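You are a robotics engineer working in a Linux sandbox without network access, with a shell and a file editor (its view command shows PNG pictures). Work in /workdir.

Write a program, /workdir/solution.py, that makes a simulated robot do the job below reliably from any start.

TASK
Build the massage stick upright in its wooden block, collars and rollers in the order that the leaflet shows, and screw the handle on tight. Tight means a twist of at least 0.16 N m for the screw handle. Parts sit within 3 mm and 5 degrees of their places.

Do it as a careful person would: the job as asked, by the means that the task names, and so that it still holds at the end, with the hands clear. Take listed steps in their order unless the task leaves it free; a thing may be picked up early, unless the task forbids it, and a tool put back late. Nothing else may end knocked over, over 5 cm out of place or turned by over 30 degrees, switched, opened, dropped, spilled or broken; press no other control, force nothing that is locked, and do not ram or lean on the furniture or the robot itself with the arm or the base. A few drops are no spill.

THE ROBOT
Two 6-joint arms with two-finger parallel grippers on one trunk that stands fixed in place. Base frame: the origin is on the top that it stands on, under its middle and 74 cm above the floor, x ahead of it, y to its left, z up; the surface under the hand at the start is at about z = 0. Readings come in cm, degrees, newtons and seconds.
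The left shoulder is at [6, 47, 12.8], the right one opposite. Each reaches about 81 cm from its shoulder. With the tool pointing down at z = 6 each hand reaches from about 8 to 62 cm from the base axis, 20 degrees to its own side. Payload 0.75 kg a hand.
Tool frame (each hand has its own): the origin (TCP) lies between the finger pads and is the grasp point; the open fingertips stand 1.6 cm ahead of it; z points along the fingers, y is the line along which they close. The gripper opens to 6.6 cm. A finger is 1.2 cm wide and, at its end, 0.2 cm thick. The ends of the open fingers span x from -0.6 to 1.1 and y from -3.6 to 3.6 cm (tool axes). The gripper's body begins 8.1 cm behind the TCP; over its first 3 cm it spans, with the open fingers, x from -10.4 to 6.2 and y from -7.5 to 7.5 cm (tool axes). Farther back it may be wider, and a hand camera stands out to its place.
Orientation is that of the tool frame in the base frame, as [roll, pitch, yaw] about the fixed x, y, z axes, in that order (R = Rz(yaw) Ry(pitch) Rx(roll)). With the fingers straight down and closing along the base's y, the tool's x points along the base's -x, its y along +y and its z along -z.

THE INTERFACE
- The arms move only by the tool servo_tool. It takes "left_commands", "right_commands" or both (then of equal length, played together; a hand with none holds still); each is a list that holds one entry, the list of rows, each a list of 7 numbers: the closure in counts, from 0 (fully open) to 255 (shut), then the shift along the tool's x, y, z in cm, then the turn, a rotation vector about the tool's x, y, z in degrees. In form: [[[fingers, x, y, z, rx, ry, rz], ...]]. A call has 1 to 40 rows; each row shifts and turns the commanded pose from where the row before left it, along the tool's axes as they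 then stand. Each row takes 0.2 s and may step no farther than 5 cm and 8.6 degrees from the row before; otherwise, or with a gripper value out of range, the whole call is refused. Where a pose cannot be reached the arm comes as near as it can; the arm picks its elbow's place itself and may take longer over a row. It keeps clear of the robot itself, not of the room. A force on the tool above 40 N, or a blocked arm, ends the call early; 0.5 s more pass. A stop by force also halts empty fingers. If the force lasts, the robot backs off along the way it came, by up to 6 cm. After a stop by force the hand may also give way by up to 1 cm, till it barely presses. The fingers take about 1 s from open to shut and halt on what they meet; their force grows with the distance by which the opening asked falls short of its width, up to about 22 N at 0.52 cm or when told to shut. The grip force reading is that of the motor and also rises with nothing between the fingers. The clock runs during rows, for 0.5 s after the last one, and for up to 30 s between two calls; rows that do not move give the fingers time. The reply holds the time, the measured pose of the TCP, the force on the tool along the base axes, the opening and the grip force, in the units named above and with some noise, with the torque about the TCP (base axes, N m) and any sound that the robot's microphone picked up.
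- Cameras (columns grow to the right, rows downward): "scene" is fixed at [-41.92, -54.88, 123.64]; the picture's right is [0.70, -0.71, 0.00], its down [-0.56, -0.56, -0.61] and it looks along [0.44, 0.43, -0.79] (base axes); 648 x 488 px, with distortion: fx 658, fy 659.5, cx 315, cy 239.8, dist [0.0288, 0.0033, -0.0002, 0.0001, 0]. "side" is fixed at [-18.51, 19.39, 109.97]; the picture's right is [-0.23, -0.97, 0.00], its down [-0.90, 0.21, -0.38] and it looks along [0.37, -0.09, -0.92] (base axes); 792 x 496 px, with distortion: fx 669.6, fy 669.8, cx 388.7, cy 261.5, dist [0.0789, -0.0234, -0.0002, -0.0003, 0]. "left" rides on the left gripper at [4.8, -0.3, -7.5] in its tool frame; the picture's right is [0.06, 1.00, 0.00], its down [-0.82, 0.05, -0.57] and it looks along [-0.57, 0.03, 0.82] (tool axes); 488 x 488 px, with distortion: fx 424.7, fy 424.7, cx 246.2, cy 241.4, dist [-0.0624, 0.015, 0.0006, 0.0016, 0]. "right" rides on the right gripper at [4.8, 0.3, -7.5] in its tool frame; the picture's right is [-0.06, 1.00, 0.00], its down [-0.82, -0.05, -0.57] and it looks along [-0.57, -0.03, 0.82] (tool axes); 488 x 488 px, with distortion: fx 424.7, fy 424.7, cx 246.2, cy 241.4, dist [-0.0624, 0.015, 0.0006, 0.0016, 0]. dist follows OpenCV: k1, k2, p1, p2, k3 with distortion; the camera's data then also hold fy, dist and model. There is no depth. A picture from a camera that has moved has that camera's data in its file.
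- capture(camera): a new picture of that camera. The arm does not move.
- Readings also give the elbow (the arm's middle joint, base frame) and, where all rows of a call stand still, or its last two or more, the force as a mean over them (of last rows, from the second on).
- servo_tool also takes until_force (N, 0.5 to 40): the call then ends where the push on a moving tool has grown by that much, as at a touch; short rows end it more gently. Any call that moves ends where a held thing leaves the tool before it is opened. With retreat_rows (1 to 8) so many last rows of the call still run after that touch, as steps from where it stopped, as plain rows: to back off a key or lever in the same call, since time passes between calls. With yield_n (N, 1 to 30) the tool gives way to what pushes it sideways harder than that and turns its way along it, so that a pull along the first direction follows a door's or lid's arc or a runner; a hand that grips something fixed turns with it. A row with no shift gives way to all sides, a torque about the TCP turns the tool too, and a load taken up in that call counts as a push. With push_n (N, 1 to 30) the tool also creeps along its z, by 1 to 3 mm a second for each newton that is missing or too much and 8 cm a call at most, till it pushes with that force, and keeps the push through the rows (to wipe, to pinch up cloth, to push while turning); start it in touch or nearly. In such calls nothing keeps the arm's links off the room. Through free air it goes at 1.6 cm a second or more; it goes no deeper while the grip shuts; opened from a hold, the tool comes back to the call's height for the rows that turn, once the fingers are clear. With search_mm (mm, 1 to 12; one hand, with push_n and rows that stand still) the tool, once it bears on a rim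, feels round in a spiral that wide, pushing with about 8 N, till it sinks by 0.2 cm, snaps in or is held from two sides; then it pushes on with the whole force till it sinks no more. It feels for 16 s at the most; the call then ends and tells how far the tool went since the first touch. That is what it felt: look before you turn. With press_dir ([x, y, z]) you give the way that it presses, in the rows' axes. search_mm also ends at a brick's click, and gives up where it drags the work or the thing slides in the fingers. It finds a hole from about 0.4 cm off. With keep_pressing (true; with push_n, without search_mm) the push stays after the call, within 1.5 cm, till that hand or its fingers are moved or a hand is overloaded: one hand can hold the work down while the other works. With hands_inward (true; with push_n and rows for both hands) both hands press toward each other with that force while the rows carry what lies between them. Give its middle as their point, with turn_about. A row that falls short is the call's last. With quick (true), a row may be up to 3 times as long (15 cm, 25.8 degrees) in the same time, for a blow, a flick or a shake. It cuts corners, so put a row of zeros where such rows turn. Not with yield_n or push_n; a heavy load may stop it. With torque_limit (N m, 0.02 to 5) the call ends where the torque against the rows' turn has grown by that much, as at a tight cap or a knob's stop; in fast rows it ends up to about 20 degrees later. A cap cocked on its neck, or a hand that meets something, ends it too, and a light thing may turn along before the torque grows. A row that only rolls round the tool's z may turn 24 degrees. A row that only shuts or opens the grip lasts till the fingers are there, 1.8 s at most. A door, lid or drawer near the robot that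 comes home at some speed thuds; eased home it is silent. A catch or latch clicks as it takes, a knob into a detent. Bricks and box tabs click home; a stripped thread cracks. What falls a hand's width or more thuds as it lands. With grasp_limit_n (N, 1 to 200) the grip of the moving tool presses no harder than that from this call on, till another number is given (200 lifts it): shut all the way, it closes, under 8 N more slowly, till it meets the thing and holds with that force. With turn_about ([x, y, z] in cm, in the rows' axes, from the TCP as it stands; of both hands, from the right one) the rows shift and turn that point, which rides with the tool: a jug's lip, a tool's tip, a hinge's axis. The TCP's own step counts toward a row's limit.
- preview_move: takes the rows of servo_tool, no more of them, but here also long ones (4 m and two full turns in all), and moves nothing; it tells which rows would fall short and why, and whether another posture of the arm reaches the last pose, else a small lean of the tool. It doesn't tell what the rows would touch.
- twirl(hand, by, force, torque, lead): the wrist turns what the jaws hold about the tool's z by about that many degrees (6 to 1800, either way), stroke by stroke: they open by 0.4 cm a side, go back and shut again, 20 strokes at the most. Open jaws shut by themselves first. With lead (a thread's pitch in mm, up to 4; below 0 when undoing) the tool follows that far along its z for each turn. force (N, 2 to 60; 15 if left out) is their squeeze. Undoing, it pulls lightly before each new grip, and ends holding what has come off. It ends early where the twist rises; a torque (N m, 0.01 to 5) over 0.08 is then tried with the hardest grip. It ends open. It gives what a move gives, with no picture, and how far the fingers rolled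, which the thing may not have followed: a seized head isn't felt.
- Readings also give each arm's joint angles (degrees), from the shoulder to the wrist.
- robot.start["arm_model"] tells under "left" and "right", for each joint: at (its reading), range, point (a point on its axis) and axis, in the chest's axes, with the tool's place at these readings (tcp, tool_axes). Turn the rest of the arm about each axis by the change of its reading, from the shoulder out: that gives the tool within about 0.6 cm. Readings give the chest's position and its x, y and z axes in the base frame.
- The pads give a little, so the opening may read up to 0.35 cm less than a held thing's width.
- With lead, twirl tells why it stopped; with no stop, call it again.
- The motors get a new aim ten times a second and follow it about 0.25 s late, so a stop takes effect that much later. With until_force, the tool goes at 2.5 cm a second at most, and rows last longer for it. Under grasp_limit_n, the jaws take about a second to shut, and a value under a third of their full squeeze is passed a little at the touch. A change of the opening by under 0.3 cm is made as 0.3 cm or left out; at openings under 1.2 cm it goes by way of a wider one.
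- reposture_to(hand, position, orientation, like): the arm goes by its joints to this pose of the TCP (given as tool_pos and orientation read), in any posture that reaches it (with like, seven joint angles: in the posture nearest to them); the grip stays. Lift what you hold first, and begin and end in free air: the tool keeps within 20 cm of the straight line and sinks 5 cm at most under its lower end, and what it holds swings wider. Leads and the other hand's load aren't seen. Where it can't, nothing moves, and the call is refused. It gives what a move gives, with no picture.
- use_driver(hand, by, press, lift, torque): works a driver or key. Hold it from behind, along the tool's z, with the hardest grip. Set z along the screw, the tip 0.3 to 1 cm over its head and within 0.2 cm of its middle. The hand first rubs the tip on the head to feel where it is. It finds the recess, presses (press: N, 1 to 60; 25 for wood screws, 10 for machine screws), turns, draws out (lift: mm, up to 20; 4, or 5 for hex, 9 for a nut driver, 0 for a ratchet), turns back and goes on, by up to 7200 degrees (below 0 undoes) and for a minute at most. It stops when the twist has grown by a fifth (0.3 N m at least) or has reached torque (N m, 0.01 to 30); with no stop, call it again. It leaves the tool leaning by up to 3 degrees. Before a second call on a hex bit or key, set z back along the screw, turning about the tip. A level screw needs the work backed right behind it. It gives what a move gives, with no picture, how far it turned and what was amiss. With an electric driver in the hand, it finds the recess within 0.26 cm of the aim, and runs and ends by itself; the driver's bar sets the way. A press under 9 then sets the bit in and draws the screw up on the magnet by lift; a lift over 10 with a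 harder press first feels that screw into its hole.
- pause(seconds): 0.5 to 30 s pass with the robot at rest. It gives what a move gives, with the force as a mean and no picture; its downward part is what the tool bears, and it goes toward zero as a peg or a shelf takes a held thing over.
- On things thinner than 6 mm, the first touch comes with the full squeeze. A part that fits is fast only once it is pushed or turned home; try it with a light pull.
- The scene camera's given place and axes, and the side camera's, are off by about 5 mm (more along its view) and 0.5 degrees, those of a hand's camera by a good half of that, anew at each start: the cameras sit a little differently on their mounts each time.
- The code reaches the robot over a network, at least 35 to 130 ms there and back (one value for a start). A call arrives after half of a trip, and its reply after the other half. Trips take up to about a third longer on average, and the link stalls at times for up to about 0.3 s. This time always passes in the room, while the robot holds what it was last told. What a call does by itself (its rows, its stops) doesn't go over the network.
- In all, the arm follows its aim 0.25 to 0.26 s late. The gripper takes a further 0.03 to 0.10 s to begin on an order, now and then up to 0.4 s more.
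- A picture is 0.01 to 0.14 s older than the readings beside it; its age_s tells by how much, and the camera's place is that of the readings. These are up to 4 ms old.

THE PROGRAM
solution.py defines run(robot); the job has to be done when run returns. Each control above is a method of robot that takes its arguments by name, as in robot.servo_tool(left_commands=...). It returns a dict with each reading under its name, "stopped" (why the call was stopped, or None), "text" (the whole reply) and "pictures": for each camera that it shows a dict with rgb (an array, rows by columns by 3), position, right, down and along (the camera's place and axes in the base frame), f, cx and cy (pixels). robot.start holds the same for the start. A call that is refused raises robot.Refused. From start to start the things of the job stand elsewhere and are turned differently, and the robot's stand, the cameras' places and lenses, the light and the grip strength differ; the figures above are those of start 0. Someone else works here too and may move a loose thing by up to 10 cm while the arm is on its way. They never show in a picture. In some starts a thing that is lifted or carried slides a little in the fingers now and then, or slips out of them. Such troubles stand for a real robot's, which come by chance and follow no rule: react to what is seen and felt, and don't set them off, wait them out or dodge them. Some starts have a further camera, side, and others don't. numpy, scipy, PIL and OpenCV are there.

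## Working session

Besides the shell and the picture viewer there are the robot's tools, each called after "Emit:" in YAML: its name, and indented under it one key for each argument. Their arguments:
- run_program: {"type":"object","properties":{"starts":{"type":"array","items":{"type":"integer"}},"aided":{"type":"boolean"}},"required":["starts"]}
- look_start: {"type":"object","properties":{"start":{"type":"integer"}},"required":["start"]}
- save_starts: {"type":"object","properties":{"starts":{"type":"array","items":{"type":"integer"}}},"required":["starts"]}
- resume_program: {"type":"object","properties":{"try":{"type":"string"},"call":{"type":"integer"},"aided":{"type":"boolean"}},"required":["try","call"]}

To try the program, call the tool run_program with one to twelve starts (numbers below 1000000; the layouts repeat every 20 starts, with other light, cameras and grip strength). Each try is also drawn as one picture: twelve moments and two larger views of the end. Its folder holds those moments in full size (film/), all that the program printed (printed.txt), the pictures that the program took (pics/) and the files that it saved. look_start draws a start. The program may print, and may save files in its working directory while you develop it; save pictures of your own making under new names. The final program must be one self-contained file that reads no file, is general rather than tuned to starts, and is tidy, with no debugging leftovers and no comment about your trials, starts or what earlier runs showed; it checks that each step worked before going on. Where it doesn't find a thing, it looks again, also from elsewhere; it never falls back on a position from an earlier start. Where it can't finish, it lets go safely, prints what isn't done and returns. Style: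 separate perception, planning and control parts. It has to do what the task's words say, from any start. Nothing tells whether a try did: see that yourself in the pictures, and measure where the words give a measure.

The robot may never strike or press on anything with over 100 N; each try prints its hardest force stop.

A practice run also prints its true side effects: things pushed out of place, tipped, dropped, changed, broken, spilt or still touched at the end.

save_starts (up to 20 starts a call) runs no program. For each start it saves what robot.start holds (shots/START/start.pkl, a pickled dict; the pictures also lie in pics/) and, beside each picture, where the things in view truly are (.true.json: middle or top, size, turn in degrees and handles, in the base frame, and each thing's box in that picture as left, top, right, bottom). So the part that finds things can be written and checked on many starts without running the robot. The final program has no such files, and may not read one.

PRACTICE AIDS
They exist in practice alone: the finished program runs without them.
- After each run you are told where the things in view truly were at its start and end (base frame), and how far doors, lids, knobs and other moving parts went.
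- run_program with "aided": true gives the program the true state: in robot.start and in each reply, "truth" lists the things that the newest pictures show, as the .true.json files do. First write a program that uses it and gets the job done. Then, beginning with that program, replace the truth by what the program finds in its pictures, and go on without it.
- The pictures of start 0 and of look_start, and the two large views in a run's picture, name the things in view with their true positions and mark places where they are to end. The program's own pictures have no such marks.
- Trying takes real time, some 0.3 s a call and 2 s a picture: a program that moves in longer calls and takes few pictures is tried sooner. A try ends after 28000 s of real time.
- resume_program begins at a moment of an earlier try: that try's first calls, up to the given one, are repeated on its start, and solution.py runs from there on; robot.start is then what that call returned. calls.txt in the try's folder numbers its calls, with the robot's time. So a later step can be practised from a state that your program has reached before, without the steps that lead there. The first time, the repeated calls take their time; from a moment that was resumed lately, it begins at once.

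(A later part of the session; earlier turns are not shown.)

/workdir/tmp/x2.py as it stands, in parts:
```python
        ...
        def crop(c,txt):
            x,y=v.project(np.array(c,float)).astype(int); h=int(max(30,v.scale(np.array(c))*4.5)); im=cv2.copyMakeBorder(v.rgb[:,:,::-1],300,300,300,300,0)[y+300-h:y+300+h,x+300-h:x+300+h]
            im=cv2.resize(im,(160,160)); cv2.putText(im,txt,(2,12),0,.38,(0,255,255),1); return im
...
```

Emit:
run_program:
  starts: [107,108,109,110,111,112]

```text
start 107: the program ran to its end; ended at 1081 s after 719 calls; force stops 0; side effects: none; picture: runs/042_start107/film.png
truly, at the start (base frame, cm): end collar middle [4.7, -12.0, 0.5], turned -49.0 degrees; knobbly roller middle [31.9, 11.0, 1.2], turned 78.0 degrees; smooth roller middle [3.6, -32.7, 1.2], turned -112.0 degrees; ribbed roller middle [2.7, 29.2, 1.2], turned 91.0 degrees; ribbed roller middle [13.6, -17.7, 1.2], turned -32.0 degrees; smooth roller middle [-5.0, 25.6, 1.2], turned -31.0 degrees; knobbly roller middle [27.2, -22.1, 1.2], turned -138.0 degrees; end collar middle [3.2, 23.3, 0.5], turned 94.0 degrees; screw handle middle [28.8, -1.1, 1.7], turned -76.0 degrees; leaflet middle [40.5, 40.2, 13.3], turned -85.0 degrees
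truly, at the end (base frame, cm): end collar middle [13.5, 10.0, 26.1], turned -161.0 degrees; knobbly roller middle [13.5, 9.9, 12.4], turned -1.0 degrees; smooth roller middle [13.4, 9.9, 22.0], turned 58.0 degrees; ribbed roller middle [13.4, 9.9, 17.2], turned -9.0 degrees; ribbed roller middle [13.5, 10.0, 19.6], turned 170.0 degrees; smooth roller middle [13.5, 9.9, 14.8], turned -125.0 degrees; knobbly roller middle [13.5, 10.0, 24.4], turned 109.0 degrees; end collar middle [13.5, 9.9, 10.7], turned -171.0 degrees; screw handle middle [13.5, 10.0, 31.5], turned -71.0 degrees; leaflet middle [40.5, 40.2, 13.3], turned -85.0 degrees; handled rod middle [13.5, 10.0, 14.6], turned -107.0 degrees
Built: collar, knobbly, smooth, ribbed, ribbed, smooth, knobbly, collar, handle. The handle is tight, at 0.23 N m.

start 108: the program ran to its end; ended at 993 s after 684 calls; force stops 0; side effects: none; picture: runs/042_start108/film.png
truly, at the start (base frame, cm): end collar middle [11.7, 27.7, 0.5], turned -97.0 degrees; knobbly roller middle [-3.2, 8.7, 1.2], turned -164.0 degrees; smooth roller middle [25.5, 9.5, 1.2], turned -145.0 degrees; ribbed roller middle [-3.4, 17.1, 1.2], turned 148.0 degrees; ribbed roller middle [19.3, -2.0, 1.2], turned 81.0 degrees; smooth roller middle [5.4, 21.0, 1.2], turned -60.0 degrees; knobbly roller middle [5.6, -16.3, 1.2], turned -134.0 degrees; end collar middle [15.8, 33.2, 0.5], turned 62.0 degrees; screw handle middle [14.7, -17.1, 1.7], turned 129.0 degrees; handled rod middle [13.5, 10.0, 14.6], turned -90.0 degrees; leaflet middle [37.8, 41.1, 13.3], turned -86.0 degrees; wooden block middle [13.5, 10.0, 2.3], turned -90.0 degrees
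truly, at the end (base frame, cm): end collar middle [13.7, 10.0, 10.7], turned 107.0 degrees; knobbly roller middle [13.7, 10.0, 12.4], turned -178.0 degrees; smooth roller middle [13.7, 10.0, 14.8], turned -113.0 degrees; ribbed roller middle [13.7, 10.0, 17.2], turned 73.0 degrees; ribbed roller middle [13.7, 10.0, 19.6], turned 17.0 degrees; smooth roller middle [13.7, 10.0, 22.0], turned -99.0 degrees; knobbly roller middle [13.7, 10.0, 24.4], turned -79.0 degrees; end collar middle [13.7, 10.0, 26.1], turned -87.0 degrees; screw handle middle [13.7, 10.0, 31.5], turned -77.0 degrees; leaflet middle [37.8, 41.1, 13.3], turned -86.0 degrees; handled rod middle [13.7, 10.0, 14.6], turned -116.0 degrees; wooden block middle [13.6, 10.0, 2.3], turned -90.0 degrees
Built: collar, knobbly, smooth, ribbed, ribbed, smooth, knobbly, collar, handle. The handle is tight, at 0.20 N m.

start 109: the program ran to its end; ended at 1027 s after 698 calls; force stops 0; side effects: none; picture: runs/042_start109/film.png
truly, at the start (base frame, cm): end collar middle [7.2, 28.8, 0.5], turned 150.0 degrees; knobbly roller middle [-1.2, 30.5, 1.2], turned 170.0 degrees; smooth roller middle [22.9, -17.3, 1.2], turned 119.0 degrees; ribbed roller middle [18.9, 27.1, 1.2], turned 3.0 degrees; ribbed roller middle [25.4, 8.3, 1.2], turned -136.0 degrees; smooth roller middle [0.1, 23.5, 1.2], turned 141.0 degrees; knobbly roller middle [12.7, -8.1, 1.2], turned 58.0 degrees; end collar middle [9.8, 22.3, 0.5], turned -39.0 degrees; screw handle middle [24.3, -29.0, 1.7], turned 6.0 degrees; handled rod middle [13.5, 10.0, 14.6], turned -90.0 degrees; wooden block middle [13.5, 10.0, 2.3], turned -90.0 degrees; leaflet middle [47.1, 27.4, 13.3], turned -98.0 degrees
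truly, at the end (base frame, cm): end collar middle [13.3, 10.0, 10.7], turned -141.0 degrees; knobbly roller middle [13.4, 10.0, 12.4], turned -94.0 degrees; smooth roller middle [13.4, 10.0, 22.0], turned 8.0 degrees; ribbed roller middle [13.4, 10.1, 17.2], turned 64.0 degrees; ribbed roller middle [13.3, 10.0, 19.6], turned -76.0 degrees; smooth roller middle [13.4, 10.0, 14.8], turned -176.0 degrees; knobbly roller middle [13.4, 10.0, 24.4], turned -50.0 degrees; end collar middle [13.4, 10.1, 26.1], turned -24.0 degrees; screw handle middle [13.4, 10.0, 31.5], turned -54.0 degrees; leaflet middle [47.1, 27.4, 13.3], turned -98.0 degrees; handled rod middle [13.4, 10.0, 14.6], turned -103.0 degrees; wooden block middle [13.4, 10.1, 2.3], turned -90.0 degrees
Trying again: the left arm was stopped: stopped in row 14 (left hand): the held thing left the tool; the commanded pose is now the measured one.
Built: collar, knobbly, smooth, ribbed, ribbed, smooth, knobbly, collar, handle. The handle is tight, at 0.27 N m.

start 110: the program ran to its end; ended at 977 s after 710 calls; force stops 0; side effects: none; picture: runs/042_start110/film.png
truly, at the start (base frame, cm): end collar middle [18.8, -33.3, 0.5], turned 89.0 degrees; knobbly roller middle [5.6, 22.5, 1.2], turned -121.0 degrees; smooth roller middle [24.1, 8.6, 1.2], turned 16.0 degrees; ribbed roller middle [8.8, 30.4, 1.2], turned 60.0 degrees; ribbed roller middle [15.7, 16.6, 1.2], turned -144.0 degrees; smooth roller middle [20.9, 29.1, 1.2], turned -16.0 degrees; knobbly roller middle [11.1, -27.7, 1.2], turned -9.0 degrees; end collar middle [-1.6, 29.6, 0.5], turned -175.0 degrees; screw handle middle [22.9, -24.5, 1.7], turned -32.0 degrees; leaflet middle [43.4, 27.0, 13.3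], turned -94.0 degrees
truly, at the end (base frame, cm): end collar middle [13.4, 0.3, 10.7], turned 8.0 degrees; knobbly roller middle [13.3, 0.3, 24.4], turned -2.0 degrees; smooth roller middle [13.4, 0.3, 14.8], turned -14.0 degrees; ribbed roller middle [13.4, 0.3, 19.6], turned -134.0 degrees; ribbed roller middle [13.4, 0.3, 17.2], turned -30.0 degrees; smooth roller middle [13.3, 0.3, 22.0], turned 114.0 degrees; knobbly roller middle [13.4, 0.3, 12.4], turned 44.0 degrees; end collar middle [13.3, 0.3, 26.1], turned -2.0 degrees; screw handle middle [13.4, 0.3, 31.5], turned -128.0 degrees; leaflet middle [43.4, 27.0, 13.3], turned -94.0 degrees
Trying again: the knobbly is no longer where it was.
Built: collar, knobbly, smooth, ribbed, ribbed, smooth, knobbly, collar, handle. The handle is tight, at 0.33 N m.

start 111: the program ran to its end; ended at 964 s after 690 calls; force stops 0; side effects: none; picture: runs/042_start111/film.png
truly, at the start (base frame, cm): end collar middle [16.4, -18.2, 0.5], turned 73.0 degrees; knobbly roller middle [17.7, 37.0, 1.2], turned 78.0 degrees; smooth roller middle [6.7, -30.3, 1.2], turned 110.0 degrees; ribbed roller middle [-1.0, 23.4, 1.2], turned 64.0 degrees; ribbed roller middle [3.4, -16.3, 1.2], turned -109.0 degrees; smooth roller middle [22.3, -5.3, 1.2], turned -63.0 degrees; knobbly roller middle [26.3, -22.2, 1.2], turned 107.0 degrees; end collar middle [12.9, 26.5, 0.5], turned -26.0 degrees; screw handle middle [12.4, -8.7, 1.7], turned -95.0 degrees; leaflet middle [41.2, 36.2, 13.3], turned -86.0 degrees
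truly, at the end (base frame, cm): end collar middle [13.5, 10.0, 26.1], turned -20.0 degrees; knobbly roller middle [13.4, 10.1, 12.4], turned -86.0 degrees; smooth roller middle [13.4, 10.0, 22.0], turned -87.0 degrees; ribbed roller middle [13.4, 10.0, 17.2], turned 94.0 degrees; ribbed roller middle [13.4, 10.0, 19.6], turned -4.0 degrees; smooth roller middle [13.4, 10.1, 14.8], turned -29.0 degrees; knobbly roller middle [13.4, 10.1, 24.4], turned -66.0 degrees; end collar middle [13.4, 10.0, 10.7], turned 33.0 degrees; screw handle middle [13.4, 10.0, 31.5], turned -63.0 degrees; leaflet middle [41.2, 36.2, 13.3], turned -86.0 degrees; handled rod middle [13.4, 10.0, 14.6], turned -107.0 degrees; wooden block middle [13.4, 10.0, 2.3], turned -90.0 degrees
Built: collar, knobbly, smooth, ribbed, ribbed, smooth, knobbly, collar, handle. The handle is tight, at 0.23 N m.

start 112: the program ran to its end; ended at 855 s after 573 calls; force stops 0; side effects: none; picture: runs/042_start112/film.png
truly, at the start (base frame, cm): end collar middle [27.6, -23.5, 0.5], turned -129.0 degrees; knobbly roller middle [10.6, 24.2, 1.2], turned 25.0 degrees; smooth roller middle [13.5, -32.6, 1.2], turned 156.0 degrees; ribbed roller middle [-2.3, 24.9, 1.2], turned -156.0 degrees; ribbed roller middle [36.7, -12.0, 1.2], turned -124.0 degrees; smooth roller middle [20.9, 13.5, 1.2], turned 44.0 degrees; knobbly roller middle [24.3, -14.6, 1.2], turned -152.0 degrees; end collar middle [7.0, 14.2, 0.5], turned 135.0 degrees; screw handle middle [3.9, -21.9, 1.7], turned 168.0 degrees; leaflet middle [43.9, 17.6, 13.3], turned -73.0 degrees
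truly, at the end (base frame, cm): end collar middle [13.4, 0.1, 10.7], turned 160.0 degrees; knobbly roller middle [13.4, 0.1, 24.4], turned 117.0 degrees; smooth roller middle [13.4, 0.1, 14.8], turned 34.0 degrees; ribbed roller middle [13.4, 0.1, 19.6], turned -13.0 degrees; ribbed roller middle [13.4, 0.0, 17.2], turned -117.0 degrees; smooth roller middle [13.4, 0.1, 22.0], turned 28.0 degrees; knobbly roller middle [13.4, 0.1, 12.4], turned 92.0 degrees; end collar middle [13.5, 0.1, 26.1], turned 169.0 degrees; screw handle middle [13.4, 0.1, 31.5], turned -55.0 degrees; leaflet middle [43.9, 17.6, 13.3], turned -73.0 degrees
Built: collar, knobbly, smooth, ribbed, ribbed, smooth, knobbly, collar, handle. The handle is tight, at 0.26 N m.
```

View /workdir/runs/042_start108/film.png

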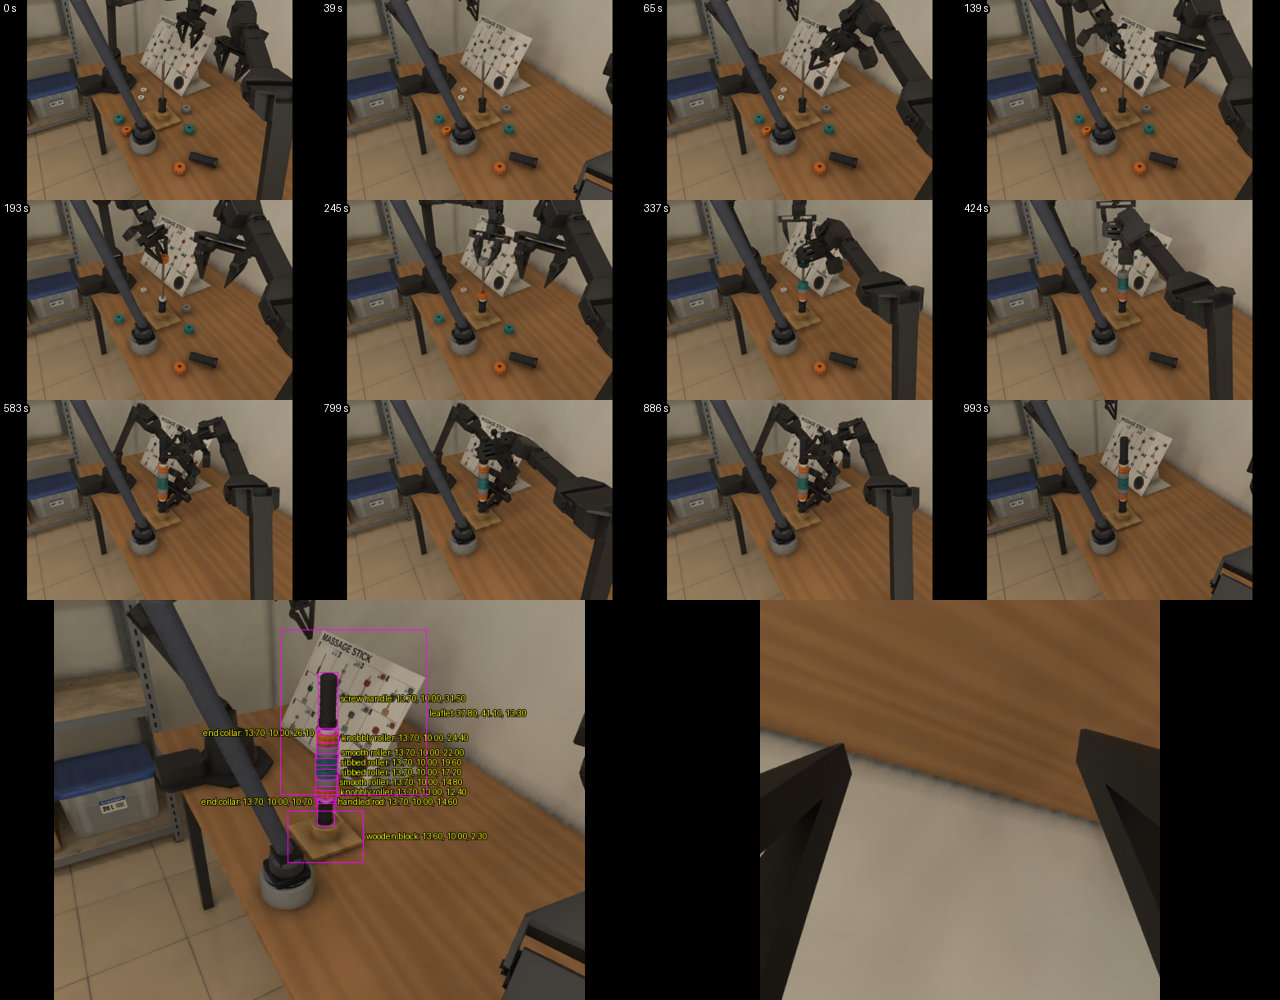

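```bash
cd /workdir; ls runs/042_start108 runs/042_start108/film; cat runs/042_start108/printed.txt
```

```text
runs/042_start108:
calls.txt
film
film.png
pics
printed.txt
solution.py

runs/042_start108/film:
00_0s.png
01_39s.png
02_65s.png
03_139s.png
04_193s.png
05_245s.png
06_337s.png
07_424s.png
08_583s.png
09_799s.png
10_886s.png
11_993s.png
Built: collar, knobbly, smooth, ribbed, ribbed, smooth, knobbly, collar, handle. The handle is tight, at 0.20 N m.
```

Emit:
run_program:
  starts: [113,114,115,116,117,118,119]

```text
start 113: the program ran to its end; ended at 942 s after 614 calls; force stops 0; side effects: none; picture: runs/043_start113/film.png
truly, at the start (base frame, cm): end collar middle [13.6, -18.3, 0.5], turned 158.0 degrees; knobbly roller middle [28.1, 13.8, 1.2], turned 59.0 degrees; smooth roller middle [24.1, -30.8, 1.2], turned 150.0 degrees; ribbed roller middle [16.0, 29.2, 1.2], turned 145.0 degrees; ribbed roller middle [26.8, 1.7, 1.2], turned -139.0 degrees; smooth roller middle [26.6, 29.0, 1.2], turned -5.0 degrees; knobbly roller middle [24.5, -12.3, 1.2], turned -149.0 degrees; end collar middle [-1.5, 17.1, 0.5], turned -125.0 degrees; screw handle middle [13.4, -5.6, 1.7], turned -176.0 degrees; leaflet middle [46.6, 27.4, 13.3], turned -82.0 degrees
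truly, at the end (base frame, cm): end collar middle [13.8, 9.8, 26.1], turned 28.0 degrees; knobbly roller middle [13.8, 9.8, 12.4], turned -85.0 degrees; smooth roller middle [13.7, 9.8, 14.8], turned -13.0 degrees; ribbed roller middle [13.8, 9.8, 17.2], turned 6.0 degrees; ribbed roller middle [13.7, 9.8, 19.6], turned -134.0 degrees; smooth roller middle [13.8, 9.8, 22.0], turned -154.0 degrees; knobbly roller middle [13.8, 9.8, 24.4], turned 119.0 degrees; end collar middle [13.8, 9.8, 10.7], turned -174.0 degrees; screw handle middle [13.7, 9.8, 31.5], turned 82.0 degrees; leaflet middle [46.6, 27.4, 13.3], turned -82.0 degrees; handled rod middle [13.7, 9.8, 14.6], turned -101.0 degrees; wooden block middle [13.7, 9.8, 2.3], turned -90.0 degrees
Trying again: the left arm was stopped: stopped in row 10 (left hand): the held thing left the tool; the commanded pose is now the measured one.
Trying again: the left arm was stopped: stopped in row 23 (left hand): the held thing left the tool; the commanded pose is now the measured one.
Trying again: no smooth is in sight and in reach.
Built: collar, knobbly, smooth, ribbed, ribbed, smooth, knobbly, collar, handle. The handle is tight, at 0.39 N m.

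start 114: the program ran to its end; ended at 910 s after 609 calls; force stops 0; side effects: none; picture: runs/043_start114/film.png
truly, at the start (base frame, cm): end collar middle [31.6, -20.6, 0.5], turned -95.0 degrees; knobbly roller middle [0.9, 13.0, 1.2], turned 89.0 degrees; smooth roller middle [6.5, -29.9, 1.2], turned -119.0 degrees; ribbed roller middle [7.1, 23.8, 1.2], turned 116.0 degrees; ribbed roller middle [28.4, -7.9, 1.2], turned -126.0 degrees; smooth roller middle [29.9, 1.7, 1.2], turned 18.0 degrees; knobbly roller middle [7.5, -21.9, 1.2], turned -152.0 degrees; end collar middle [13.5, 18.6, 0.5], turned 84.0 degrees; screw handle middle [11.2, -14.0, 1.7], turned -162.0 degrees; leaflet middle [47.8, 23.2, 13.3], turned -79.0 degrees; handled rod middle [13.5, 0.0, 14.6], turned -90.0 degrees
truly, at the end (base frame, cm): end collar middle [13.5, 0.0, 10.7], turned 159.0 degrees; knobbly roller middle [13.5, 0.0, 24.4], turned 36.0 degrees; smooth roller middle [13.5, 0.0, 14.8], turned -41.0 degrees; ribbed roller middle [13.5, 0.0, 19.6], turned -70.0 degrees; ribbed roller middle [13.5, 0.0, 17.2], turned -154.0 degrees; smooth roller middle [13.5, 0.0, 22.0], turned -27.0 degrees; knobbly roller middle [13.5, 0.0, 12.4], turned -62.0 degrees; end collar middle [13.5, 0.0, 26.1], turned 140.0 degrees; screw handle middle [13.5, 0.0, 31.5], turned -67.0 degrees; leaflet middle [47.8, 23.2, 13.3], turned -79.0 degrees
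Trying again: the left arm was stopped: stopped in row 27 (left hand): the held thing left the tool; the commanded pose is now the measured one.
Trying again: the knobbly is no longer where it was.
Built: collar, knobbly, smooth, ribbed, ribbed, smooth, knobbly, collar, handle. The handle is tight, at 0.39 N m.

start 115: the program ran to its end; ended at 906 s after 585 calls; force stops 0; side effects: none; picture: runs/043_start115/film.png
truly, at the start (base frame, cm): end collar middle [19.4, 15.1, 0.5], turned 33.0 degrees; knobbly roller middle [7.6, 23.9, 1.2], turned 46.0 degrees; smooth roller middle [32.9, -30.8, 1.2], turned -40.0 degrees; ribbed roller middle [5.2, 34.2, 1.2], turned 78.0 degrees; ribbed roller middle [0.9, -34.6, 1.2], turned 42.0 degrees; smooth roller middle [-1.1, 12.2, 1.2], turned -44.0 degrees; knobbly roller middle [23.5, -14.1, 1.2], turned 33.0 degrees; end collar middle [23.8, -1.9, 0.5], turned -76.0 degrees; screw handle middle [17.9, -24.0, 1.7], turned 92.0 degrees; leaflet middle [43.1, 16.5, 13.3], turned -84.0 degrees
truly, at the end (base frame, cm): end collar middle [13.5, 0.2, 10.7], turned 114.0 degrees; knobbly roller middle [13.5, 0.2, 12.4], turned 128.0 degrees; smooth roller middle [13.4, 0.2, 22.0], turned -138.0 degrees; ribbed roller middle [13.4, 0.2, 19.6], turned -173.0 degrees; ribbed roller middle [13.4, 0.2, 17.2], turned -138.0 degrees; smooth roller middle [13.5, 0.2, 14.8], turned -30.0 degrees; knobbly roller middle [13.4, 0.2, 24.4], turned -98.0 degrees; end collar middle [13.5, 0.2, 26.1], turned -100.0 degrees; screw handle middle [13.5, 0.2, 31.5], turned -74.0 degrees; leaflet middle [43.1, 16.5, 13.3], turned -84.0 degrees
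Built: collar, knobbly, smooth, ribbed, ribbed, smooth, knobbly, collar, handle. The handle is tight, at 0.27 N m.

start 116: the program ran to its end; ended at 958 s after 645 calls; force stops 0; side effects: none; picture: runs/043_start116/film.png
truly, at the start (base frame, cm): end collar middle [30.4, -3.7, 0.5], turned 39.0 degrees; knobbly roller middle [18.1, 22.1, 1.2], turned 100.0 degrees; smooth roller middle [20.6, -32.5, 1.2], turned -42.0 degrees; ribbed roller middle [18.4, 44.1, 1.2], turned -131.0 degrees; ribbed roller middle [0.9, 16.9, 1.2], turned -43.0 degrees; smooth roller middle [5.5, 28.5, 1.2], turned 35.0 degrees; knobbly roller middle [6.5, -18.6, 1.2], turned -131.0 degrees; end collar middle [21.7, 33.7, 0.5], turned -49.0 degrees; screw handle middle [25.9, 6.3, 1.7], turned 49.0 degrees; leaflet middle [43.2, 34.4, 13.3], turned -89.0 degrees
truly, at the end (base frame, cm): end collar middle [13.5, 9.9, 26.1], turned 69.0 degrees; knobbly roller middle [13.6, 9.9, 12.4], turned 95.0 degrees; smooth roller middle [13.5, 9.9, 22.0], turned -172.0 degrees; ribbed roller middle [13.6, 9.9, 19.6], turned -56.0 degrees; ribbed roller middle [13.6, 9.9, 17.2], turned -98.0 degrees; smooth roller middle [13.6, 9.9, 14.8], turned 98.0 degrees; knobbly roller middle [13.5, 9.9, 24.4], turned 66.0 degrees; end collar middle [13.6, 10.0, 10.7], turned 150.0 degrees; screw handle middle [13.6, 9.9, 31.5], turned 141.0 degrees; leaflet middle [43.2, 34.4, 13.3], turned -89.0 degrees; handled rod middle [13.6, 9.9, 14.6], turned -105.0 degrees; wooden block middle [13.5, 9.9, 2.3], turned -90.0 degrees
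Trying again: the left arm was stopped: stopped in row 10 (left hand): the held thing left the tool; the commanded pose is now the measured one.
Built: collar, knobbly, smooth, ribbed, ribbed, smooth, knobbly, collar, handle. The handle is tight, at 0.21 N m.

start 117: the program ran to its end; ended at 922 s after 604 calls; force stops 0; side effects: none; picture: runs/043_start117/film.png
truly, at the start (base frame, cm): end collar middle [22.7, 17.3, 0.5], turned 23.0 degrees; knobbly roller middle [13.7, 27.2, 1.2], turned 93.0 degrees; smooth roller middle [2.5, -31.1, 1.2], turned -24.0 degrees; ribbed roller middle [1.1, 8.8, 1.2], turned 139.0 degrees; ribbed roller middle [11.6, -8.2, 1.2], turned -165.0 degrees; smooth roller middle [14.8, 20.2, 1.2], turned -148.0 degrees; knobbly roller middle [22.2, -5.2, 1.2], turned -160.0 degrees; end collar middle [3.9, 18.9, 0.5], turned -152.0 degrees; screw handle middle [29.2, -21.0, 1.7], turned 38.0 degrees; leaflet middle [43.2, 26.1, 13.3], turned -76.0 degrees
truly, at the end (base frame, cm): end collar middle [13.4, 4.9, 26.1], turned -19.0 degrees; knobbly roller middle [13.4, 4.9, 12.4], turned -43.0 degrees; smooth roller middle [13.4, 4.9, 22.0], turned 106.0 degrees; ribbed roller middle [13.4, 4.9, 19.6], turned 142.0 degrees; ribbed roller middle [13.4, 4.9, 17.2], turned -174.0 degrees; smooth roller middle [13.4, 4.9, 14.8], turned 174.0 degrees; knobbly roller middle [13.4, 4.9, 24.4], turned 152.0 degrees; end collar middle [13.4, 4.9, 10.7], turned 160.0 degrees; screw handle middle [13.4, 4.9, 31.5], turned -31.0 degrees; leaflet middle [43.2, 26.1, 13.3], turned -76.0 degrees; handled rod middle [13.4, 4.9, 14.6], turned -94.0 degrees
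Trying again: the knobbly has swung in the fingers.
Built: collar, knobbly, smooth, ribbed, ribbed, smooth, knobbly, collar, handle. The handle is tight, at 0.47 N m.

start 118: the program ran to its end; ended at 971 s after 678 calls; force stops 0; side effects: none; picture: runs/043_start118/film.png
truly, at the start (base frame, cm): end collar middle [26.9, -28.1, 0.5], turned 44.0 degrees; knobbly roller middle [16.2, 26.6, 1.2], turned 176.0 degrees; smooth roller middle [24.1, -10.4, 1.2], turned -169.0 degrees; ribbed roller middle [4.5, 26.4, 1.2], turned -151.0 degrees; ribbed roller middle [11.8, -18.1, 1.2], turned 18.0 degrees; smooth roller middle [23.5, -2.3, 1.2], turned -95.0 degrees; knobbly roller middle [13.9, -2.9, 1.2], turned 22.0 degrees; end collar middle [0.1, 34.6, 0.5], turned 5.0 degrees; screw handle middle [33.6, -19.2, 1.7], turned -176.0 degrees; leaflet middle [37.5, 32.7, 13.3], turned -85.0 degrees
truly, at the end (base frame, cm): end collar middle [13.4, 10.0, 10.7], turned -34.0 degrees; knobbly roller middle [13.4, 10.0, 24.4], turned 102.0 degrees; smooth roller middle [13.4, 10.0, 22.0], turned -169.0 degrees; ribbed roller middle [13.4, 10.0, 17.2], turned -90.0 degrees; ribbed roller middle [13.4, 10.0, 19.6], turned -157.0 degrees; smooth roller middle [13.4, 10.0, 14.8], turned -142.0 degrees; knobbly roller middle [13.4, 10.0, 12.4], turned -70.0 degrees; end collar middle [13.4, 10.0, 26.1], turned 165.0 degrees; screw handle middle [13.4, 10.0, 31.5], turned -61.0 degrees; leaflet middle [37.5, 32.7, 13.3], turned -85.0 degrees; handled rod middle [13.4, 10.0, 14.6], turned -103.0 degrees; wooden block middle [13.5, 10.0, 2.3], turned -90.0 degrees
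Trying again: the collar is no longer where it was.
Built: collar, knobbly, smooth, ribbed, ribbed, smooth, knobbly, collar, handle. The handle is tight, at 0.36 N m.

start 119: the program ran to its end; ended at 966 s after 674 calls; force stops 0; side effects: none; picture: runs/043_start119/film.png
truly, at the start (base frame, cm): end collar middle [20.3, -28.2, 0.5], turned 47.0 degrees; knobbly roller middle [20.2, 32.8, 1.2], turned -126.0 degrees; smooth roller middle [18.1, -20.3, 1.2], turned 55.0 degrees; ribbed roller middle [9.4, 30.6, 1.2], turned -90.0 degrees; ribbed roller middle [19.8, -11.7, 1.2], turned 96.0 degrees; smooth roller middle [3.2, 20.9, 1.2], turned 123.0 degrees; knobbly roller middle [2.8, -22.2, 1.2], turned 124.0 degrees; end collar middle [-3.2, 35.8, 0.5], turned 37.0 degrees; screw handle middle [15.9, -3.9, 1.7], turned -25.0 degrees; leaflet middle [47.5, 30.8, 13.3], turned -78.0 degrees
truly, at the end (base frame, cm): end collar middle [13.3, 10.0, 10.7], turned -91.0 degrees; knobbly roller middle [13.4, 10.1, 24.4], turned 103.0 degrees; smooth roller middle [13.4, 10.1, 22.0], turned -141.0 degrees; ribbed roller middle [13.3, 10.0, 17.2], turned 168.0 degrees; ribbed roller middle [13.4, 10.0, 19.6], turned 37.0 degrees; smooth roller middle [13.4, 10.0, 14.8], turned 102.0 degrees; knobbly roller middle [13.3, 10.0, 12.4], turned -140.0 degrees; end collar middle [13.4, 10.1, 26.1], turned -166.0 degrees; screw handle middle [13.4, 10.0, 31.5], turned -55.0 degrees; leaflet middle [47.5, 30.8, 13.3], turned -78.0 degrees; handled rod middle [13.4, 10.0, 14.6], turned -104.0 degrees; wooden block middle [13.4, 10.1, 2.3], turned -90.0 degrees
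Built: collar, knobbly, smooth, ribbed, ribbed, smooth, knobbly, collar, handle. The handle is tight, at 0.37 N m.
```

Emit:
run_program:
  starts: [120,121,122,123,124,145,126]

```text
start 120: the program ran to its end; ended at 966 s after 669 calls; force stops 0; side effects: none; picture: runs/044_start120/film.png
truly, at the start (base frame, cm): end collar middle [38.4, -13.8, 0.5], turned 105.0 degrees; knobbly roller middle [15.4, 31.5, 1.2], turned 176.0 degrees; smooth roller middle [28.8, -5.5, 1.2], turned 106.0 degrees; ribbed roller middle [0.8, 28.0, 1.2], turned 111.0 degrees; ribbed roller middle [17.0, -14.5, 1.2], turned 128.0 degrees; smooth roller middle [24.4, 5.5, 1.2], turned 12.0 degrees; knobbly roller middle [12.1, -24.2, 1.2], turned 117.0 degrees; end collar middle [-4.4, 20.4, 0.5], turned -7.0 degrees; screw handle middle [13.9, -35.9, 1.7], turned 169.0 degrees; leaflet middle [45.6, 22.0, 13.3], turned -98.0 degrees
truly, at the end (base frame, cm): end collar middle [13.5, 5.1, 26.1], turned 29.0 degrees; knobbly roller middle [13.5, 5.1, 12.4], turned 83.0 degrees; smooth roller middle [13.5, 5.1, 14.8], turned 64.0 degrees; ribbed roller middle [13.5, 5.1, 17.2], turned -110.0 degrees; ribbed roller middle [13.5, 5.0, 19.6], turned -28.0 degrees; smooth roller middle [13.5, 5.0, 22.0], turned -42.0 degrees; knobbly roller middle [13.5, 5.1, 24.4], turned -50.0 degrees; end collar middle [13.4, 5.1, 10.7], turned -73.0 degrees; screw handle middle [13.5, 5.0, 31.5], turned -96.0 degrees; leaflet middle [45.6, 22.0, 13.3], turned -98.0 degrees; handled rod middle [13.5, 5.0, 14.6], turned -104.0 degrees
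Trying again: the handle had to be laid elsewhere.
Trying again: the handle is no longer where it was.
Trying again: the handle had to be laid elsewhere.
Built: collar, knobbly, smooth, ribbed, ribbed, smooth, knobbly, collar, handle. The handle is tight, at 0.28 N m.

start 121: the program ran to its end; ended at 884 s after 614 calls; force stops 0; side effects: none; picture: runs/044_start121/film.png
truly, at the start (base frame, cm): end collar middle [3.9, 13.0, 0.5], turned -55.0 degrees; knobbly roller middle [-2.9, 28.9, 1.2], turned 17.0 degrees; smooth roller middle [25.1, -7.8, 1.2], turned -16.0 degrees; ribbed roller middle [12.8, 18.1, 1.2], turned -96.0 degrees; ribbed roller middle [27.6, 8.7, 1.2], turned 119.0 degrees; smooth roller middle [7.3, 28.6, 1.2], turned 178.0 degrees; knobbly roller middle [2.3, -31.0, 1.2], turned 158.0 degrees; end collar middle [19.5, 28.2, 0.5], turned -143.0 degrees; screw handle middle [17.4, -12.7, 1.7], turned -130.0 degrees; leaflet middle [44.6, 32.4, 13.3], turned -82.0 degrees; handled rod middle [13.5, 5.0, 14.6], turned -90.0 degrees; wooden block middle [13.5, 5.0, 2.3], turned -90.0 degrees
truly, at the end (base frame, cm): end collar middle [13.5, 5.0, 26.1], turned -87.0 degrees; knobbly roller middle [13.4, 4.9, 12.4], turned -78.0 degrees; smooth roller middle [13.4, 5.0, 22.0], turned -123.0 degrees; ribbed roller middle [13.5, 5.0, 19.6], turned -98.0 degrees; ribbed roller middle [13.5, 5.0, 17.2], turned 93.0 degrees; smooth roller middle [13.4, 5.0, 14.8], turned 84.0 degrees; knobbly roller middle [13.5, 5.0, 24.4], turned -44.0 degrees; end collar middle [13.4, 4.9, 10.7], turned 81.0 degrees; screw handle middle [13.5, 5.0, 31.5], turned -66.0 degrees; leaflet middle [44.6, 32.4, 13.3], turned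 -82.0 degrees; handled rod middle [13.5, 5.0, 14.6], turned -106.0 degrees
Trying again: the ribbed is no longer where it was.
Built: collar, knobbly, smooth, ribbed, ribbed, smooth, knobbly, collar, handle. The handle is tight, at 0.26 N m.

start 122: the program ran to its end; ended at 908 s after 608 calls; force stops 0; side effects: none; picture: runs/044_start122/film.png
truly, at the start (base frame, cm): end collar middle [29.8, -3.9, 0.5], turned -162.0 degrees; knobbly roller middle [-1.9, 31.0, 1.2], turned 47.0 degrees; smooth roller middle [12.5, -35.8, 1.2], turned -161.0 degrees; ribbed roller middle [12.1, 19.0, 1.2], turned 145.0 degrees; ribbed roller middle [24.9, -19.8, 1.2], turned -69.0 degrees; smooth roller middle [22.9, 22.1, 1.2], turned 166.0 degrees; knobbly roller middle [0.4, -21.2, 1.2], turned 110.0 degrees; end collar middle [23.4, 15.3, 0.5], turned 61.0 degrees; screw handle middle [14.1, -21.9, 1.7], turned 133.0 degrees; leaflet middle [42.6, 24.7, 13.3], turned -77.0 degrees
truly, at the end (base frame, cm): end collar middle [13.4, 5.0, 10.7], turned 175.0 degrees; knobbly roller middle [13.4, 5.0, 12.4], turned 164.0 degrees; smooth roller middle [13.5, 5.1, 22.0], turned 3.0 degrees; ribbed roller middle [13.4, 5.0, 17.2], turned 106.0 degrees; ribbed roller middle [13.5, 5.1, 19.6], turned -166.0 degrees; smooth roller middle [13.4, 5.0, 14.8], turned 34.0 degrees; knobbly roller middle [13.4, 5.1, 24.4], turned -149.0 degrees; end collar middle [13.5, 5.1, 26.1], turned 49.0 degrees; screw handle middle [13.4, 5.0, 31.5], turned -51.0 degrees; leaflet middle [42.6, 24.7, 13.3], turned -77.0 degrees; handled rod middle [13.4, 5.0, 14.6], turned -96.0 degrees
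Trying again: the knobbly is no longer where it was.
Built: collar, knobbly, smooth, ribbed, ribbed, smooth, knobbly, collar, handle. The handle is tight, at 0.45 N m.

start 123: the program ran to its end; ended at 851 s after 558 calls; force stops 0; side effects: none; picture: runs/044_start123/film.png
truly, at the start (base frame, cm): end collar middle [34.3, -25.6, 0.5], turned -76.0 degrees; knobbly roller middle [27.2, 9.1, 1.2], turned -162.0 degrees; smooth roller middle [11.5, -12.4, 1.2], turned 176.0 degrees; ribbed roller middle [10.3, 32.7, 1.2], turned 167.0 degrees; ribbed roller middle [18.9, 12.5, 1.2], turned -125.0 degrees; smooth roller middle [1.7, 10.1, 1.2], turned -14.0 degrees; knobbly roller middle [9.4, -24.5, 1.2], turned -16.0 degrees; end collar middle [27.4, 32.5, 0.5], turned -109.0 degrees; screw handle middle [21.6, -9.5, 1.7], turned -151.0 degrees; leaflet middle [46.3, 14.1, 13.3], turned -101.0 degrees
truly, at the end (base frame, cm): end collar middle [13.4, 0.0, 10.7], turned -128.0 degrees; knobbly roller middle [13.5, 0.0, 24.4], turned 166.0 degrees; smooth roller middle [13.5, 0.0, 14.8], turned -179.0 degrees; ribbed roller middle [13.5, 0.0, 19.6], turned -4.0 degrees; ribbed roller middle [13.5, 0.0, 17.2], turned -159.0 degrees; smooth roller middle [13.4, 0.0, 22.0], turned -21.0 degrees; knobbly roller middle [13.4, 0.0, 12.4], turned -89.0 degrees; end collar middle [13.4, 0.0, 26.1], turned 84.0 degrees; screw handle middle [13.4, 0.0, 31.5], turned -54.0 degrees; leaflet middle [46.3, 14.1, 13.3], turned -101.0 degrees
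Built: collar, knobbly, smooth, ribbed, ribbed, smooth, knobbly, collar, handle. The handle is tight, at 0.33 N m.

start 124: the program ran to its end; ended at 956 s after 656 calls; force stops 0; side effects: none; picture: runs/044_start124/film.png
truly, at the start (base frame, cm): end collar middle [17.7, -22.5, 0.5], turned 114.0 degrees; knobbly roller middle [24.5, 19.6, 1.2], turned 59.0 degrees; smooth roller middle [14.8, -1.2, 1.2], turned -149.0 degrees; ribbed roller middle [21.4, 41.9, 1.2], turned -26.0 degrees; ribbed roller middle [22.0, -9.7, 1.2], turned -53.0 degrees; smooth roller middle [13.0, 29.2, 1.2], turned 69.0 degrees; knobbly roller middle [5.1, -30.9, 1.2], turned 129.0 degrees; end collar middle [5.6, 22.9, 0.5], turned -118.0 degrees; screw handle middle [8.3, -21.0, 1.7], turned -161.0 degrees; leaflet middle [43.2, 31.5, 13.3], turned -99.0 degrees
truly, at the end (base frame, cm): end collar middle [13.3, 10.0, 26.1], turned 5.0 degrees; knobbly roller middle [13.3, 10.1, 12.4], turned 15.0 degrees; smooth roller middle [13.3, 10.1, 22.0], turned 177.0 degrees; ribbed roller middle [13.4, 10.0, 17.2], turned 166.0 degrees; ribbed roller middle [13.4, 10.1, 19.6], turned -38.0 degrees; smooth roller middle [13.4, 10.0, 14.8], turned -26.0 degrees; knobbly roller middle [13.4, 10.0, 24.4], turned -104.0 degrees; end collar middle [13.3, 10.1, 10.7], turned -155.0 degrees; screw handle middle [13.4, 10.0, 31.5], turned -77.0 degrees; leaflet middle [43.2, 31.5, 13.3], turned -99.0 degrees; handled rod middle [13.3, 10.0, 14.6], turned -108.0 degrees; wooden block middle [13.4, 10.1, 2.3], turned -91.0 degrees
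Built: collar, knobbly, smooth, ribbed, ribbed, smooth, knobbly, collar, handle. The handle is tight, at 0.38 N m.

start 145: the program ran to its end; ended at 1012 s after 734 calls; force stops 0; side effects: none; picture: runs/044_start145/film.png
truly, at the start (base frame, cm): end collar middle [20.2, -13.0, 0.5], turned -9.0 degrees; knobbly roller middle [22.7, 21.2, 1.2], turned -91.0 degrees; smooth roller middle [9.9, -12.3, 1.2], turned 179.0 degrees; ribbed roller middle [1.0, 24.2, 1.2], turned -125.0 degrees; ribbed roller middle [18.1, -1.8, 1.2], turned 77.0 degrees; smooth roller middle [26.1, 8.0, 1.2], turned -19.0 degrees; knobbly roller middle [10.3, -25.9, 1.2], turned 109.0 degrees; end collar middle [23.7, 39.9, 0.5], turned -117.0 degrees; screw handle middle [11.2, -33.3, 1.7], turned 2.0 degrees; leaflet middle [46.7, 25.0, 13.3], turned -97.0 degrees
truly, at the end (base frame, cm): end collar middle [13.6, 10.0, 26.1], turned -121.0 degrees; knobbly roller middle [13.5, 10.0, 12.4], turned -124.0 degrees; smooth roller middle [13.6, 9.9, 22.0], turned 43.0 degrees; ribbed roller middle [13.5, 10.0, 17.2], turned -71.0 degrees; ribbed roller middle [13.5, 10.0, 19.6], turned 33.0 degrees; smooth roller middle [13.5, 10.0, 14.8], turned -19.0 degrees; knobbly roller middle [13.5, 10.0, 24.4], turned -65.0 degrees; end collar middle [13.5, 9.9, 10.7], turned 83.0 degrees; screw handle middle [13.5, 9.9, 31.5], turned -62.0 degrees; leaflet middle [46.7, 25.0, 13.3], turned -97.0 degrees; handled rod middle [13.5, 9.9, 14.6], turned -105.0 degrees; wooden block middle [13.5, 9.9, 2.3], turned -90.0 degrees
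Trying again: the knobbly is no longer where it was.
Trying again: the handle had to be laid elsewhere.
Trying again: the handle did not go onto the stud.
Built: collar, knobbly, smooth, ribbed, ribbed, smooth, knobbly, collar, handle. The handle is tight, at 0.26 N m.

start 126: the program ran to its end; ended at 967 s after 678 calls; force stops 0; side effects: none; picture: runs/044_start126/film.png
truly, at the start (base frame, cm): end collar middle [9.3, -15.8, 0.5], turned 76.0 degrees; knobbly roller middle [19.3, 32.3, 1.2], turned -70.0 degrees; smooth roller middle [17.7, -3.4, 1.2], turned -2.0 degrees; ribbed roller middle [12.7, 31.1, 1.2], turned -175.0 degrees; ribbed roller middle [22.7, -31.8, 1.2], turned -177.0 degrees; smooth roller middle [-0.9, 31.4, 1.2], turned -53.0 degrees; knobbly roller middle [9.5, -25.3, 1.2], turned 11.0 degrees; end collar middle [1.2, 8.6, 0.5], turned -157.0 degrees; screw handle middle [10.9, -9.7, 1.7], turned -2.0 degrees; leaflet middle [38.8, 27.8, 13.3], turned -95.0 degrees
truly, at the end (base frame, cm): end collar middle [13.6, 10.0, 26.1], turned 55.0 degrees; knobbly roller middle [13.6, 10.0, 12.4], turned -143.0 degrees; smooth roller middle [13.6, 10.0, 22.0], turned 65.0 degrees; ribbed roller middle [13.6, 10.0, 17.2], turned -83.0 degrees; ribbed roller middle [13.6, 10.0, 19.6], turned 62.0 degrees; smooth roller middle [13.6, 10.0, 14.8], turned 106.0 degrees; knobbly roller middle [13.6, 10.0, 24.4], turned 163.0 degrees; end collar middle [13.6, 10.0, 10.7], turned -140.0 degrees; screw handle middle [13.5, 10.0, 31.5], turned -48.0 degrees; leaflet middle [38.8, 27.8, 13.3], turned -95.0 degrees; handled rod middle [13.5, 10.0, 14.6], turned -92.0 degrees; wooden block middle [13.5, 10.0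, 2.3], turned -90.0 degrees
Built: collar, knobbly, smooth, ribbed, ribbed, smooth, knobbly, collar, handle. The handle is tight, at 0.32 N m.
```

```bash
cd /workdir && cmp solution.py runs/044_start126/solution.py && cmp solution.py runs/042_start107/solution.py && echo same; grep -n "open(\|pickle\|imwrite" solution.py | grep -v first_open; grep -n "#" solution.py | grep -v "=====" | cut -c1-140; grep -c "left the tool" runs/04[234]_*/printed.txt | grep -v ':0'; grep -ho "at 0\.[0-9]* N m" runs/04[234]_*/printed.txt | sort | sed -n '1p;$p'
python3 - <<'EOF'
import glob
from PIL import Image, ImageDraw
fs=sorted(glob.glob('/workdir/runs/04[234]_*/film.png'))
W,H=320,241
im=Image.new('RGB',(5*W,4*H))
for i,f in enumerate(fs):
    t=Image.open(f).convert('RGB').crop((54,600,586,1000)).resize((W,H)); ImageDraw.Draw(t).text((4,4),f.split('/')[-2],fill='white'); im.paste(t,(i%5*W,i//5*H))
im.save('/workdir/tmp/ends.png'); print(len(fs))
EOF
```

```text
same
17:# The kit
21:# Each shape is a list of convex pieces, each piece a list of (distance along the axis from the
22:# middle, radius). A handle's axis points from its threaded mouth to its closed end; the "foot"
23:# is as much of the rod's own handle as shows above the block.
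43:# The handle's mouth over the last collar when it is set on the stud and when it is home; the turn in between.
46:# The middles (across, up) of the leaflet's panels that add a roller, between those for the two collars.
48:# The dark disc in the leaflet's last panel.
52:# Geometry
239:# Perception
245:# The finger on the tool's +y side, from its inner face; first the two corners of its tip.
452:        # Its bulges repeat, so a fit that has shifted along the axis has to be clearly better.
689:    # Expected sizes of: joint offsets, joint sag under load, the camera's shift and turn on its mount.
764:# Planning
767:# Balls (x, y, z, radius) in the tool frame: one finger from its inner face, and the rest of the hand.
773:# The handle in the frame of the hand that turns it.
1198:# Control
1371:# The job
1374:# Where the right hand looks over the table from, as x, y, azimuth and tilt; the left mirrors it.
1410:    # ---------------------------------------------------------------- getting about
1439:    # ---------------------------------------------------------------- looking
1553:    # ---------------------------------------------------------------- taking a part
1657:    # ---------------------------------------------------------------- the rings
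1738:    # ---------------------------------------------------------------- the handle
1865:    # ---------------------------------------------------------------- the whole
runs/042_start109/printed.txt:1
runs/043_start113/printed.txt:2
runs/043_start114/printed.txt:1
runs/043_start116/printed.txt:1
at 0.20 N m
at 0.47 N m
20
```

View /workdir/tmp/ends.png

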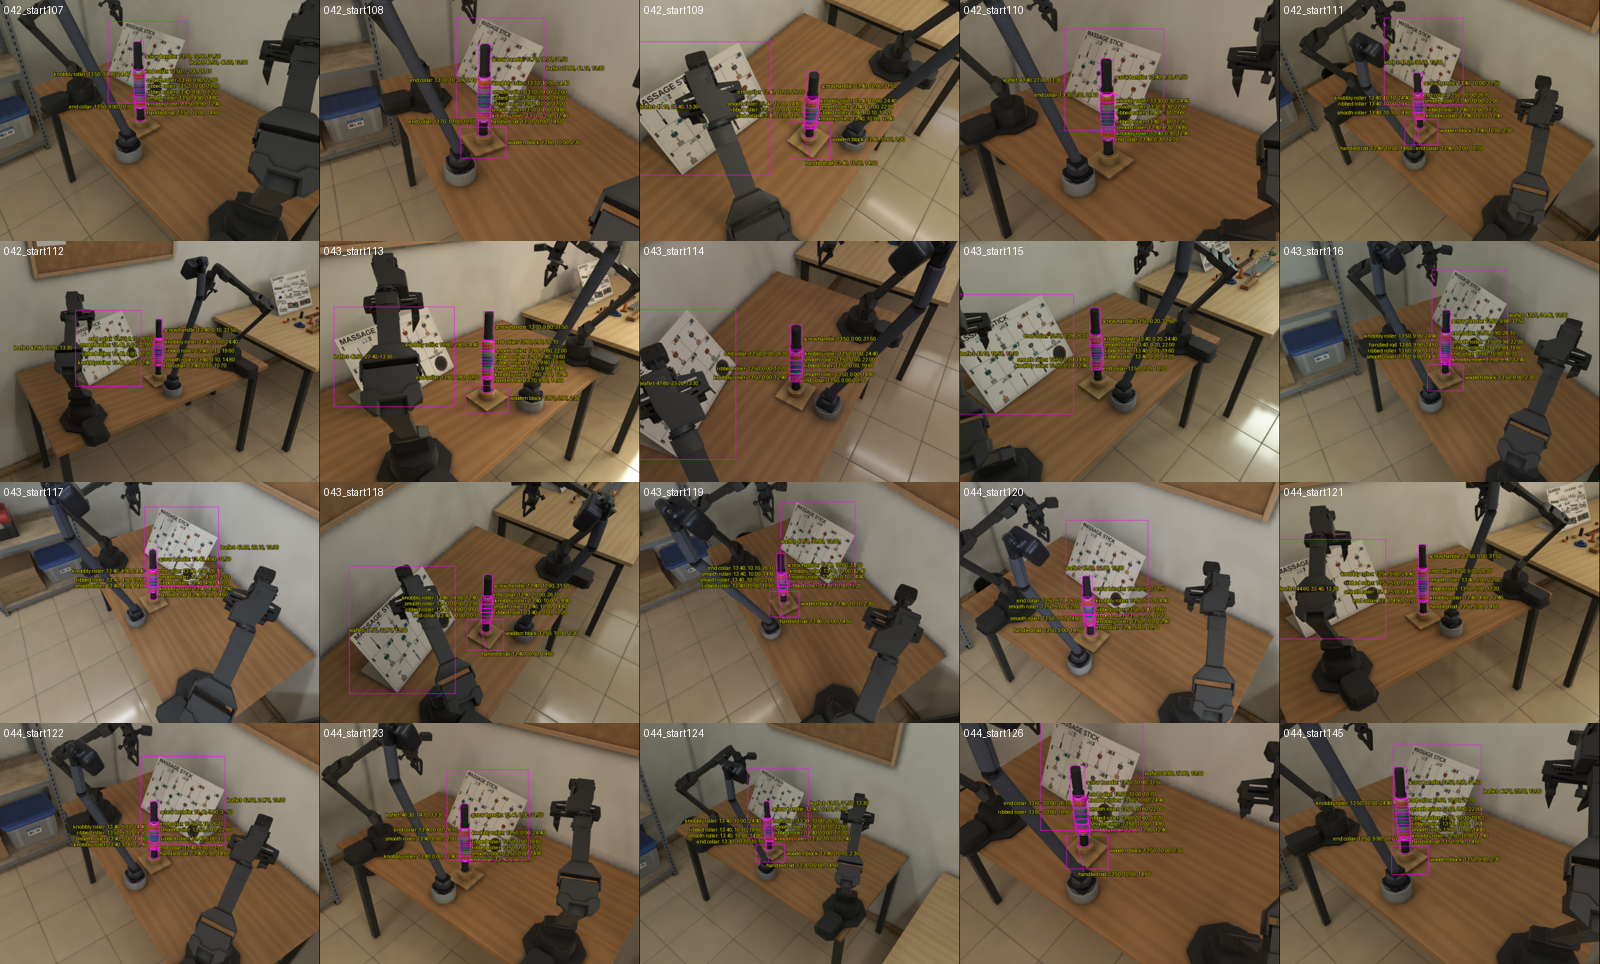

